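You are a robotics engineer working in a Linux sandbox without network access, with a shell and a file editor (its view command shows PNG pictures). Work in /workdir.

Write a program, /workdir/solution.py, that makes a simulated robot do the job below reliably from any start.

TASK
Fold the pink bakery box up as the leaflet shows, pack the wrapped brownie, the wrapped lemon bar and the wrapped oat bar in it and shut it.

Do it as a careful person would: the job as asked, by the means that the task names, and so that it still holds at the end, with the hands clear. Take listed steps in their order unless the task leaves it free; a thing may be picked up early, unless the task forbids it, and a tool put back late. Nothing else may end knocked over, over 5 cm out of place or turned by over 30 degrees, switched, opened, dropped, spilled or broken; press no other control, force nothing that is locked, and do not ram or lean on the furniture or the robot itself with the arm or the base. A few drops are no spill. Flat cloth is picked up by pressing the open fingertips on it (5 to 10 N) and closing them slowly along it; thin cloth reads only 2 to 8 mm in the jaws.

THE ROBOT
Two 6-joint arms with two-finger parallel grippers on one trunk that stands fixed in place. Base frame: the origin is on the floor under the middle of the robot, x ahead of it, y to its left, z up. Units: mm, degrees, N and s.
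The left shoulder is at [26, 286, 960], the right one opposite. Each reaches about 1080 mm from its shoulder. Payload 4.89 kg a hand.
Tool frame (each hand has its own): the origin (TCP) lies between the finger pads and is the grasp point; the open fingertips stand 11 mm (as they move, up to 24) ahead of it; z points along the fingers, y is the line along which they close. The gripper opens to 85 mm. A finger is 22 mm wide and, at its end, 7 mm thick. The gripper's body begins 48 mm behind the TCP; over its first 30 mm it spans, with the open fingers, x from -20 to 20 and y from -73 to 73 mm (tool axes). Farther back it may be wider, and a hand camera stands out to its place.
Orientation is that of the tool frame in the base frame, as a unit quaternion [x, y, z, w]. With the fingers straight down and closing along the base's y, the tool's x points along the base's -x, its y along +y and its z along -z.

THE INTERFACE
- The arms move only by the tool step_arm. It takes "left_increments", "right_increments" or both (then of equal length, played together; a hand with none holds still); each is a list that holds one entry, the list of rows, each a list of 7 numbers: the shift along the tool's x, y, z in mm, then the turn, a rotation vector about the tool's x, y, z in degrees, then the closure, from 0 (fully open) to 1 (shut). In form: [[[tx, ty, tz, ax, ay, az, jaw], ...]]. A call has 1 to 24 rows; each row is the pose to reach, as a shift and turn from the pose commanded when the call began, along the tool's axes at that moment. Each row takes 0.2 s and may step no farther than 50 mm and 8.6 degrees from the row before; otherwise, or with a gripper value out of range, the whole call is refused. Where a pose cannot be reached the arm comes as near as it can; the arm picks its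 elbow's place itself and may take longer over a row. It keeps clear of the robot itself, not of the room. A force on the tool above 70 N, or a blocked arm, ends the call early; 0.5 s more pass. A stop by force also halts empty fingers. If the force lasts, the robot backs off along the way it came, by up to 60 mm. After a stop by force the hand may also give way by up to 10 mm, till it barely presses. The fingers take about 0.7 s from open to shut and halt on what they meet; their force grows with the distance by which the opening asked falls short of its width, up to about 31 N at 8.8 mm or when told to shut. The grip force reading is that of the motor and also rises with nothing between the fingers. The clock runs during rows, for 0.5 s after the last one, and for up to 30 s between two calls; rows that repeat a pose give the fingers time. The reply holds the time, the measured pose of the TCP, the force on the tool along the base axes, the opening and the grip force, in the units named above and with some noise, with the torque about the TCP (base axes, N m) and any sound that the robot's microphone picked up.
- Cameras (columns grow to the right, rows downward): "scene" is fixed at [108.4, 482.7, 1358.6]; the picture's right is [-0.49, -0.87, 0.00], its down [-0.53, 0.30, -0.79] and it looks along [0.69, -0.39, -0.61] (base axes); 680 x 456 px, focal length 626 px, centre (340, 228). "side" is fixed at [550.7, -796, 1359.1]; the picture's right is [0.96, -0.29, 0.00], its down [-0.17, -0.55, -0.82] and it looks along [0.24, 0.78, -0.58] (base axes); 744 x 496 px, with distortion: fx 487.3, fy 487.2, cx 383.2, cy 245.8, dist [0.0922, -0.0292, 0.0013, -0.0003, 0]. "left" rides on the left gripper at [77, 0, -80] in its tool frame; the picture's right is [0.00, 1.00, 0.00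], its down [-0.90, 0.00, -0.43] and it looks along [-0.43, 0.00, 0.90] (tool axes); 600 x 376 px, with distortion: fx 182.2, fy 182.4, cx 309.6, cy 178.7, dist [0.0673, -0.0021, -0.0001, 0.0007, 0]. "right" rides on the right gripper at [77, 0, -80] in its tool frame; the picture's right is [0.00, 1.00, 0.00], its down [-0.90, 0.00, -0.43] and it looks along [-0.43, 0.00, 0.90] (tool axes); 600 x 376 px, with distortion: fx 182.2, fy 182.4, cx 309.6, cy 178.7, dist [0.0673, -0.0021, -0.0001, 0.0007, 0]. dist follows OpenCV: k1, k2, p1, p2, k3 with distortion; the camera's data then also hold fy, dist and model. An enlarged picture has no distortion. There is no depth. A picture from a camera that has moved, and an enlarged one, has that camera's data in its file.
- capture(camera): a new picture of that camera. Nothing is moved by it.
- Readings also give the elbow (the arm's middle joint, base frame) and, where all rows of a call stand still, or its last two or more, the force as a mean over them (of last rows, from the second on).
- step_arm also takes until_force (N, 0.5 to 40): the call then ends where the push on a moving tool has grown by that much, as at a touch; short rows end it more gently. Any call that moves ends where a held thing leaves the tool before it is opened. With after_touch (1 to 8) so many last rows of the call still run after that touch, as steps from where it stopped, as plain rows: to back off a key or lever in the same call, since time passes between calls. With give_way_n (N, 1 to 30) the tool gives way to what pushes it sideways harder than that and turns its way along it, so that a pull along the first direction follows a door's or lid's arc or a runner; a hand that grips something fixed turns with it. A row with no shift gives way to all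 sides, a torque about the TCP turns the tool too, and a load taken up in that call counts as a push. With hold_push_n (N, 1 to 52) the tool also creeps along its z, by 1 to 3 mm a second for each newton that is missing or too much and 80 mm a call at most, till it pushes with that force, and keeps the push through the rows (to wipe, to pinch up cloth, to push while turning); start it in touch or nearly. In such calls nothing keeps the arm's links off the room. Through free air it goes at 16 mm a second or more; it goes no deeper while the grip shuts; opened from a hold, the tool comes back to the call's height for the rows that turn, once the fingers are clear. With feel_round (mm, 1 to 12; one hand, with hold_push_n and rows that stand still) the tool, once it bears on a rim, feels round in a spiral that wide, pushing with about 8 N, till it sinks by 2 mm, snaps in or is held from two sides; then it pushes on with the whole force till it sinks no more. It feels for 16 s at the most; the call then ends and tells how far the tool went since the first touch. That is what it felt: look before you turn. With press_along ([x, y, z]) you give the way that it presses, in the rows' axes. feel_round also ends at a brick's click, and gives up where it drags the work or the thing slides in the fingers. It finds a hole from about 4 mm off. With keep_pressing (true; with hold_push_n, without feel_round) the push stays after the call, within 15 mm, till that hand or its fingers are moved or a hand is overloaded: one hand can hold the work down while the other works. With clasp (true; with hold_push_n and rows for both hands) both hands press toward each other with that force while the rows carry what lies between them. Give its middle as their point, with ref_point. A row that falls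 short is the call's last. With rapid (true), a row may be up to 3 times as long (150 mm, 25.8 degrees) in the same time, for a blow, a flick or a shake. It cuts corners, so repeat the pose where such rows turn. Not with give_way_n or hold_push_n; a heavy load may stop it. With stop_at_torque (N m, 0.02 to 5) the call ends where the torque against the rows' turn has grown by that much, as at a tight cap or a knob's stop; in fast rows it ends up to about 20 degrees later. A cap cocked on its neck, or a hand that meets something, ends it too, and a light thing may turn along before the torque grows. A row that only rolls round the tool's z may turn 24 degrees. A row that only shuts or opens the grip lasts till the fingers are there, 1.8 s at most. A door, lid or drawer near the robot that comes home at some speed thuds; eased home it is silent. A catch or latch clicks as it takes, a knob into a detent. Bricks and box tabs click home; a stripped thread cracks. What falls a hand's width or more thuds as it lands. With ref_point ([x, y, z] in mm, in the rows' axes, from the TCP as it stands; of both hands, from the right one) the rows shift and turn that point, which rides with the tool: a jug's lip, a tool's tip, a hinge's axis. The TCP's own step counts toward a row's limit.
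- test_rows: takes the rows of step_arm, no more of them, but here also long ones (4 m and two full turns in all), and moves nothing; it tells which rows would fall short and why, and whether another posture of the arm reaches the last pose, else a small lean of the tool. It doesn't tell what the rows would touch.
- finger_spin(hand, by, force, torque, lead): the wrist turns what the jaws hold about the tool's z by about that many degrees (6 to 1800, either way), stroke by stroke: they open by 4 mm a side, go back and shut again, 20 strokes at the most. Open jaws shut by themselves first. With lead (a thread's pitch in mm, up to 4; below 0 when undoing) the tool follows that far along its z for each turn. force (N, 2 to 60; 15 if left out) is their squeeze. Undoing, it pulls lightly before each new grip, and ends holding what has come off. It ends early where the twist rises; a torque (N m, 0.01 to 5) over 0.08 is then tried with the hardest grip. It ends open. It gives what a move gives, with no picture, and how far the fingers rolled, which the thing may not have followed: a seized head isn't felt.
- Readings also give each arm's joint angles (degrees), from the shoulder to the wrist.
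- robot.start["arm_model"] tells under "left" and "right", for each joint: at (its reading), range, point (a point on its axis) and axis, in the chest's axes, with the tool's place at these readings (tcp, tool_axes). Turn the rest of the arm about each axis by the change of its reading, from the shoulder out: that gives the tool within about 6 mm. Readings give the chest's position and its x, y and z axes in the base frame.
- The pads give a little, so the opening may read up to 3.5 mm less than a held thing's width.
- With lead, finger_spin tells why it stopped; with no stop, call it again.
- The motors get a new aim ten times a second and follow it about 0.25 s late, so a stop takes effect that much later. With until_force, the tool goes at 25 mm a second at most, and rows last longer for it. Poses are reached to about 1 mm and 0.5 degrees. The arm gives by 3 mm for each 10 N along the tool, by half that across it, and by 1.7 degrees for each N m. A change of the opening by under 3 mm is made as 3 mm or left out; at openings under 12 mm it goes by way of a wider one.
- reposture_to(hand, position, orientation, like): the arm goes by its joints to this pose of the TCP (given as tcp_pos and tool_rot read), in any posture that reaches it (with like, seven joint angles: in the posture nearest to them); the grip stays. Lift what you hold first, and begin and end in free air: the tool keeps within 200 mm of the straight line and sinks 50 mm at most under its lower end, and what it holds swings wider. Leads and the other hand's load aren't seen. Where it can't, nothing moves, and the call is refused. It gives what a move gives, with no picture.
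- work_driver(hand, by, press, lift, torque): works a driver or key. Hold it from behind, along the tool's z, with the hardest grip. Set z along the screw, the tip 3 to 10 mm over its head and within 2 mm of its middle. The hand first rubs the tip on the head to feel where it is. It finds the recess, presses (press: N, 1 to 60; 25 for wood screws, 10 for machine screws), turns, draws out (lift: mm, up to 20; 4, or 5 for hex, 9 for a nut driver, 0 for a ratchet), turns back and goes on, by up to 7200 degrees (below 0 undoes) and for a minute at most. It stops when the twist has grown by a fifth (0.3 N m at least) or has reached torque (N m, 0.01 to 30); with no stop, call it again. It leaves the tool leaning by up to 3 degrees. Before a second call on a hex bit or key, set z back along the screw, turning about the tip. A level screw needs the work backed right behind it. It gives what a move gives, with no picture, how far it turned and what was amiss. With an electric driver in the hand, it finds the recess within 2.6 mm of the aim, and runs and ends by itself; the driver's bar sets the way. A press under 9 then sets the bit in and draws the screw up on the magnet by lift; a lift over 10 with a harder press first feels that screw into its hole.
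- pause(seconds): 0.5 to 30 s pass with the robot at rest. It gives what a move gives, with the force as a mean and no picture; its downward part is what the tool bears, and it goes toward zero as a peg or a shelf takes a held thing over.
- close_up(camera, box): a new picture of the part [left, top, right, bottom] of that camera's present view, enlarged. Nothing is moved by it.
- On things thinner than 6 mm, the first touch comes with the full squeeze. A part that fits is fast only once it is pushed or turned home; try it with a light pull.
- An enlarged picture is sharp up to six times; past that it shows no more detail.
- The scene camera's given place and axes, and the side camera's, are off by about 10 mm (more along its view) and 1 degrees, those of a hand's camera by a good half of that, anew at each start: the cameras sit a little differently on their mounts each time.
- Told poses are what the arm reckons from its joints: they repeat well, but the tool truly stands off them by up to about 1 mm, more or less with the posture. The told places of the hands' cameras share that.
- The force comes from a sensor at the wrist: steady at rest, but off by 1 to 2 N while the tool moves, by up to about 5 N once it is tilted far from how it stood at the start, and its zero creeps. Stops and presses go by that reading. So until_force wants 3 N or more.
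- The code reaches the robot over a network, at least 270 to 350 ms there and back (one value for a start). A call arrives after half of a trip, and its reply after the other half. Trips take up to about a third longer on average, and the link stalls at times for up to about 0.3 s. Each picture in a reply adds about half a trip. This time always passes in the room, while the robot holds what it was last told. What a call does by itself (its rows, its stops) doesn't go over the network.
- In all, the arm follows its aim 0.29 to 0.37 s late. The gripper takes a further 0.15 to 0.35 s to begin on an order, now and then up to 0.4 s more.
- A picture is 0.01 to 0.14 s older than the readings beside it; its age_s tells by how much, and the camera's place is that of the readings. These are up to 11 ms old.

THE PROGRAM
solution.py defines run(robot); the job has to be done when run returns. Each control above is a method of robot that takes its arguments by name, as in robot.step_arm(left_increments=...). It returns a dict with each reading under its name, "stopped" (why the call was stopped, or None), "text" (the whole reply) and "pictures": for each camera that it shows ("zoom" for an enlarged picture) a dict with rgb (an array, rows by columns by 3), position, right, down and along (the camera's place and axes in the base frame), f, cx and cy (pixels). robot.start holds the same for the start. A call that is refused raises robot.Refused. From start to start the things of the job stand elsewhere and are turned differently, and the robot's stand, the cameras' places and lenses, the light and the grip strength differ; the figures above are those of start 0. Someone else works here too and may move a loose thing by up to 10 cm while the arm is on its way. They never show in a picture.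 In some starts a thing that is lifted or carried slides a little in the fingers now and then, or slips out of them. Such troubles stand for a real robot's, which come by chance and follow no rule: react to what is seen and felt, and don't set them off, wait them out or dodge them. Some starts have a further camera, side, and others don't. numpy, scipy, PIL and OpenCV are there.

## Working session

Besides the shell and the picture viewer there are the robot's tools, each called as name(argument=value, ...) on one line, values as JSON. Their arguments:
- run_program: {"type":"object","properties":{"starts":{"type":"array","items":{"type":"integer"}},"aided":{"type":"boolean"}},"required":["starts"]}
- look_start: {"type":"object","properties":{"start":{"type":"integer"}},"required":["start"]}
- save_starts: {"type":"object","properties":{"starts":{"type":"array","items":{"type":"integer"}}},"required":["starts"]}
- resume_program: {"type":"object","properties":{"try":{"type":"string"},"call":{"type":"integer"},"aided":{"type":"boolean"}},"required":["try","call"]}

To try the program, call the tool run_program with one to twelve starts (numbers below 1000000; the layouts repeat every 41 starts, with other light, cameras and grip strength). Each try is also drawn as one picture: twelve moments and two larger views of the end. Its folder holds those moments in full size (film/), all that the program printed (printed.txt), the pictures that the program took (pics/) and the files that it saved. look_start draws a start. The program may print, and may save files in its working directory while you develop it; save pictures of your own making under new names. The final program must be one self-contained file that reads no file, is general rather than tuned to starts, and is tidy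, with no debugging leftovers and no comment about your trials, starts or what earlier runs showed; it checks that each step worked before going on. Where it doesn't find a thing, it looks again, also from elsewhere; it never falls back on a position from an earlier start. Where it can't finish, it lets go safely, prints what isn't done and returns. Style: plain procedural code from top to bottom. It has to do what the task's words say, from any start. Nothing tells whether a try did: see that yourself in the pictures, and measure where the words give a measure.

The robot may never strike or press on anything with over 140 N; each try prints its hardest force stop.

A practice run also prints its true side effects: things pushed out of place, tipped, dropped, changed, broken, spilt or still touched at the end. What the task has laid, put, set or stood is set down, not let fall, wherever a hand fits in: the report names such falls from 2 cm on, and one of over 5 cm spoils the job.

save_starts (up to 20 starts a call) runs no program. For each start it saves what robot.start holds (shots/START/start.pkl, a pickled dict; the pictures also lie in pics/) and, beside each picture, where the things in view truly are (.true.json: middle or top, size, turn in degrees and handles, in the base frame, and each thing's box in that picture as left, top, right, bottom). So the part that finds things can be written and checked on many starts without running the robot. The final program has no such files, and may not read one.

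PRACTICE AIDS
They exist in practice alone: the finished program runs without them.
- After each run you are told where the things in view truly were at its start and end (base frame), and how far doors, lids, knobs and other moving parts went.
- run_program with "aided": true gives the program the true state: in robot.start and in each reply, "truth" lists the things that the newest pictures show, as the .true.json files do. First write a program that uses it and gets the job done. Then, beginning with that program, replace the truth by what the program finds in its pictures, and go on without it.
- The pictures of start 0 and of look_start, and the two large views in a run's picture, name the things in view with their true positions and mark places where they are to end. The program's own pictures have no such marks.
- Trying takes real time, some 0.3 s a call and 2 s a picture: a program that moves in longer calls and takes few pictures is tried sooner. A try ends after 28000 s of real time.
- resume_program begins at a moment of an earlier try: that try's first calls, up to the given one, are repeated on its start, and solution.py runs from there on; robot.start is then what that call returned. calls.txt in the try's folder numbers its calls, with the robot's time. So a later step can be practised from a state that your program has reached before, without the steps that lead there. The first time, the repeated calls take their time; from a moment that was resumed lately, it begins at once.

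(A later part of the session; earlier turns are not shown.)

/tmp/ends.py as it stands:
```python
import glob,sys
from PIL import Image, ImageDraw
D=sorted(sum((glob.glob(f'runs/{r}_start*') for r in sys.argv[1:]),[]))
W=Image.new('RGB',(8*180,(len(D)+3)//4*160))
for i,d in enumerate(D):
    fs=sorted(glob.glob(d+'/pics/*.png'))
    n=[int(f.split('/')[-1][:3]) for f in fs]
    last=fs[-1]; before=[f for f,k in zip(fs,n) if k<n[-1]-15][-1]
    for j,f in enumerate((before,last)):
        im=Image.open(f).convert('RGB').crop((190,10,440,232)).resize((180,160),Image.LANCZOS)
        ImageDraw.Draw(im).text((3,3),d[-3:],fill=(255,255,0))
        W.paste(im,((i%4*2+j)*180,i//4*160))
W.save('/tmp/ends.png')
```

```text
truly, parts that move: pink bakery box left back ear turns from 90 (shut) to 0 (open) degrees: 0 at the start, -27.7 to 145.1 on the way, 89.5 at the end; pink bakery box left lid wing turns from 90 (shut) to 0 (open) degrees: 0 at the start, 0 to 158.7 on the way, 94.3 at the end; pink bakery box left side turns from 90 (shut) to 0 (open) degrees: 0 at the start, 0 to 146.1 on the way, 89.7 at the end; pink bakery box inner wall turns from 90 (shut) to 0 (open) degrees: -0 at the start, -0.5 to 119.4 on the way, 86.4 at the end; pink bakery box back wall turns from 90 (shut) to 0 (open) degrees: -0 at the start, -0.7 to 90.5 on the way, 87.8 at the end; pink bakery box lid turns from 90 (shut) to 0 (open) degrees: 0 at the start, -1.4 to 94.5 on the way, 94.5 at the end; pink bakery box left front ear turns from 90 (shut) to 0 (open) degrees: -0 at the start, -27.7 to 145.5 on the way, 89.6 at the end; pink bakery box wall top turns from 90 (shut) to 0 (open) degrees: -0 at the start, -0.1 to 95.1 on the way, 92.9 at the end
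a bar slipped out of the fingers.
The box is folded, packed and shut.

start 264: the program ran to its end; ended at 947 s after 338 calls; force stops 0; side effects: none; picture: runs/064_start264/film.png
truly, at the start (base frame, mm): pink bakery box middle [777.0, -112.0, 741.0], turned 29.0 degrees; wrapped brownie middle [678.0, -402.0, 749.0], turned -92.0 degrees; pink bakery box inside top [776.0, -111.0, 743.0], turned 29.0 degrees; wrapped lemon bar middle [822.0, -378.0, 749.0], turned -136.0 degrees; wrapped oat bar middle [711.0, 349.0, 749.0], turned -128.0 degrees; pink bakery box left front ear middle [730.0, -269.0, 741.0], turned to -0.0 degrees (shut 90.0, open 0.0); pink bakery box left side middle [674.0, -171.0, 741.0], turned to 0.0 degrees (shut 90.0, open 0.0); pink bakery box left lid wing middle [573.0, 30.0, 741.0], turned to 0.0 degrees (shut 90.0, open 0.0); pink bakery box lid flap middle [617.0, 170.0, 741.0], turned to 0.0 degrees (shut 90.0, open 0.0); pink bakery box inner wall middle [862.0, -263.0, 741.0], turned to -0.0 degrees (shut 90.0, open 0.0); pink bakery box wall top middle [848.0, -237.0, 741.0], turned to -0.0 degrees (shut 90.0, open 0.0); pink bakery box front wall middle [833.0, -211.0, 741.0], turned to -0.0 degrees (shut 90.0, open 0.0); pink bakery box lid middle [668.0, 80.0, 741.0], turned to 0.0 degrees (shut 90.0, open 0.0); pink bakery box left back ear middle [619.0, -73.0, 741.0], turned to 0.0 degrees (shut 90.0, open 0.0); pink bakery box back wall middle [721.0, -14.0, 741.0], turned to -0.0 degrees (shut 90.0, open 0.0); pink bakery box right lid wing middle [760.0, 136.0, 741.0], turned to 0.0 degrees (shut 90.0, open 0.0)
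truly, at the end (base frame, mm): pink bakery box middle [716.0, -110.0, 741.0], turned 3.0 degrees; wrapped brownie middle [773.0, -107.0, 752.0], turned -88.0 degrees; pink bakery box inside top [716.0, -108.0, 743.0], turned 3.0 degrees; wrapped lemon bar middle [660.0, -109.0, 752.0], turned -87.0 degrees; wrapped oat bar middle [716.0, -114.0, 752.0], turned 93.0 degrees; pink bakery box lid middle [716.0, -104.0, 792.0], turned to 93.0 degrees (shut 90.0, open 0.0); pink bakery box back wall middle [712.0, -23.0, 768.0], turned to 88.8 degrees (shut 90.0, open 0.0); pink bakery box right back ear middle [775.0, -24.0, 768.0], turned to 89.5 degrees (shut 90.0, open 0.0); pink bakery box right lid wing middle [801.0, -103.0, 771.0], turned to 95.0 degrees (shut 90.0, open 0.0); pink bakery box wall top middle [720.0, -194.0, 794.0], turned to 91.6 degrees (shut 90.0, open 0.0); pink bakery box right side middle [808.0, -106.0, 768.0], turned to 89.5 degrees (shut 90.0, open 0.0); pink bakery box left back ear middle [650.0, -30.0, 768.0], turned to 89.5 degrees (shut 90.0, open 0.0); pink bakery box left lid wing middle [631.0, -111.0, 771.0], turned to 94.2 degrees (shut 90.0, open 0.0); pink bakery box left side middle [625.0, -115.0, 768.0], turned to 89.5 degrees (shut 90.0, open 0.0); pink bakery box lid flap middle [720.0, -186.0, 767.0], turned to 87.0 degrees (shut 90.0, open 0.0); pink bakery box inner wall middle [720.0, -190.0, 768.0], turned to 87.6 degrees (shut 90.0, open 0.0)
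truly, parts that move: pink bakery box left front ear turns from 90 (shut) to 0 (open) degrees: -0 at the start, -25.8 to 147.7 on the way, 89.6 at the end; pink bakery box left side turns from 90 (shut) to 0 (open) degrees: 0 at the start, 0 to 145.5 on the way, 89.5 at the end; pink bakery box left lid wing turns from 90 (shut) to 0 (open) degrees: 0 at the start, 0 to 158.2 on the way, 94.2 at the end; pink bakery box lid flap turns from 90 (shut) to 0 (open) degrees: 0 at the start, 0 to 101.2 on the way, 87 at the end; pink bakery box inner wall turns from 90 (shut) to 0 (open) degrees: -0 at the start, -0.7 to 121.3 on the way, 87.6 at the end; pink bakery box wall top turns from 90 (shut) to 0 (open) degrees: -0 at the start, -0 to 95.1 on the way, 91.6 at the end; pink bakery box front wall turns from 90 (shut) to 0 (open) degrees: -0 at the start, -0.1 to 91 on the way, 89.5 at the end; pink bakery box lid turns from 90 (shut) to 0 (open) degrees: 0 at the start, -1 to 93 on the way, 93 at the end
The box is folded, packed and shut.
```

```bash
cd /workdir && python3 /tmp/ends.py 064 && cmp solution.py good_064.py && cmp solution.py runs/064_start264/solution.py && echo identical; grep -n -E "open\(|pickle|truth|import " solution.py; grep -n "#" solution.py | grep -v -- "-----" | cut -c1-130
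```

```text
identical
7:from contextlib import suppress
9:import cv2
10:import numpy as np
11:from scipy.spatial.transform import Rotation
20:LANES = np.arange(-86, 87, 2)  # strips of the box's floor, by their u
22:state = {}  # the robot, the hands' roles and the poses last commanded
23:known = {}  # the box's place, its creases' angles and the errors of the cameras' mounts
297:        for k, weight in enumerate((1 / 3, 2 / 3)):  # the ends, then the sides
335:# A pose is (place of the TCP, the tool's axes, opening); None keeps what is commanded.
469:            # Fingers that leave the card, or set a bar down, also count as having lost a load.
613:        # Nearly shut, the lid changes the silhouette too little for a finer fit.
708:        # A soft bar gives way without pushing back much harder, so less must do as it gives.
845:    for path in paths.values():  # the card trails the fingers by some 12 mm
1123:    with suppress(Missed):  # the last few degrees may lie too near the other arm
1276:            # The prying finger may have caught on the table's own edge: move away from that.
```

View /tmp/ends.png

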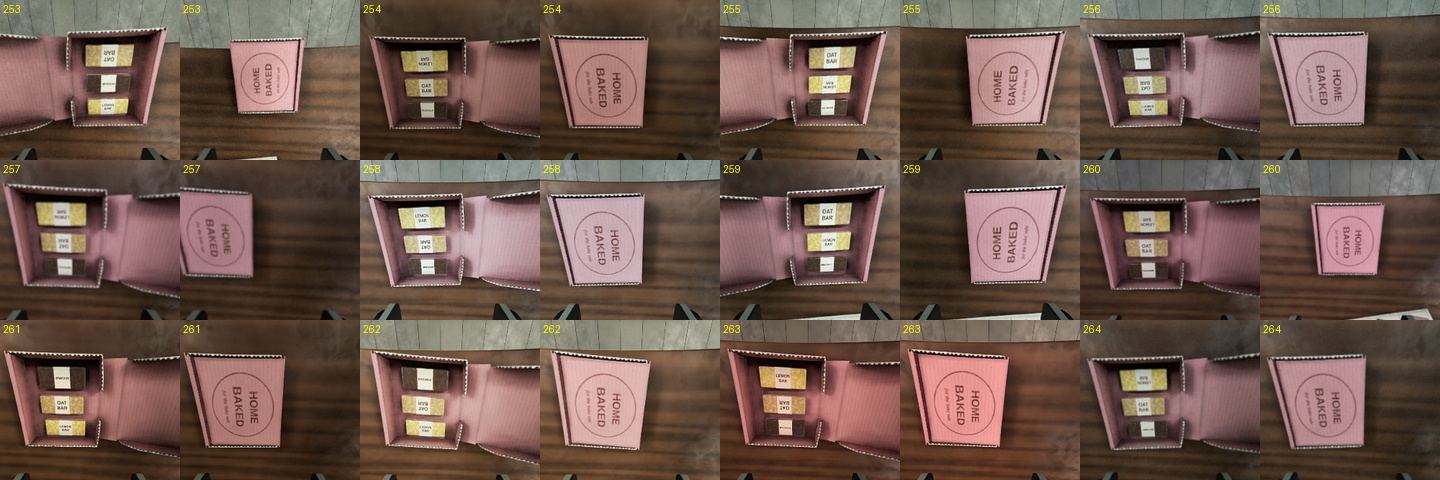

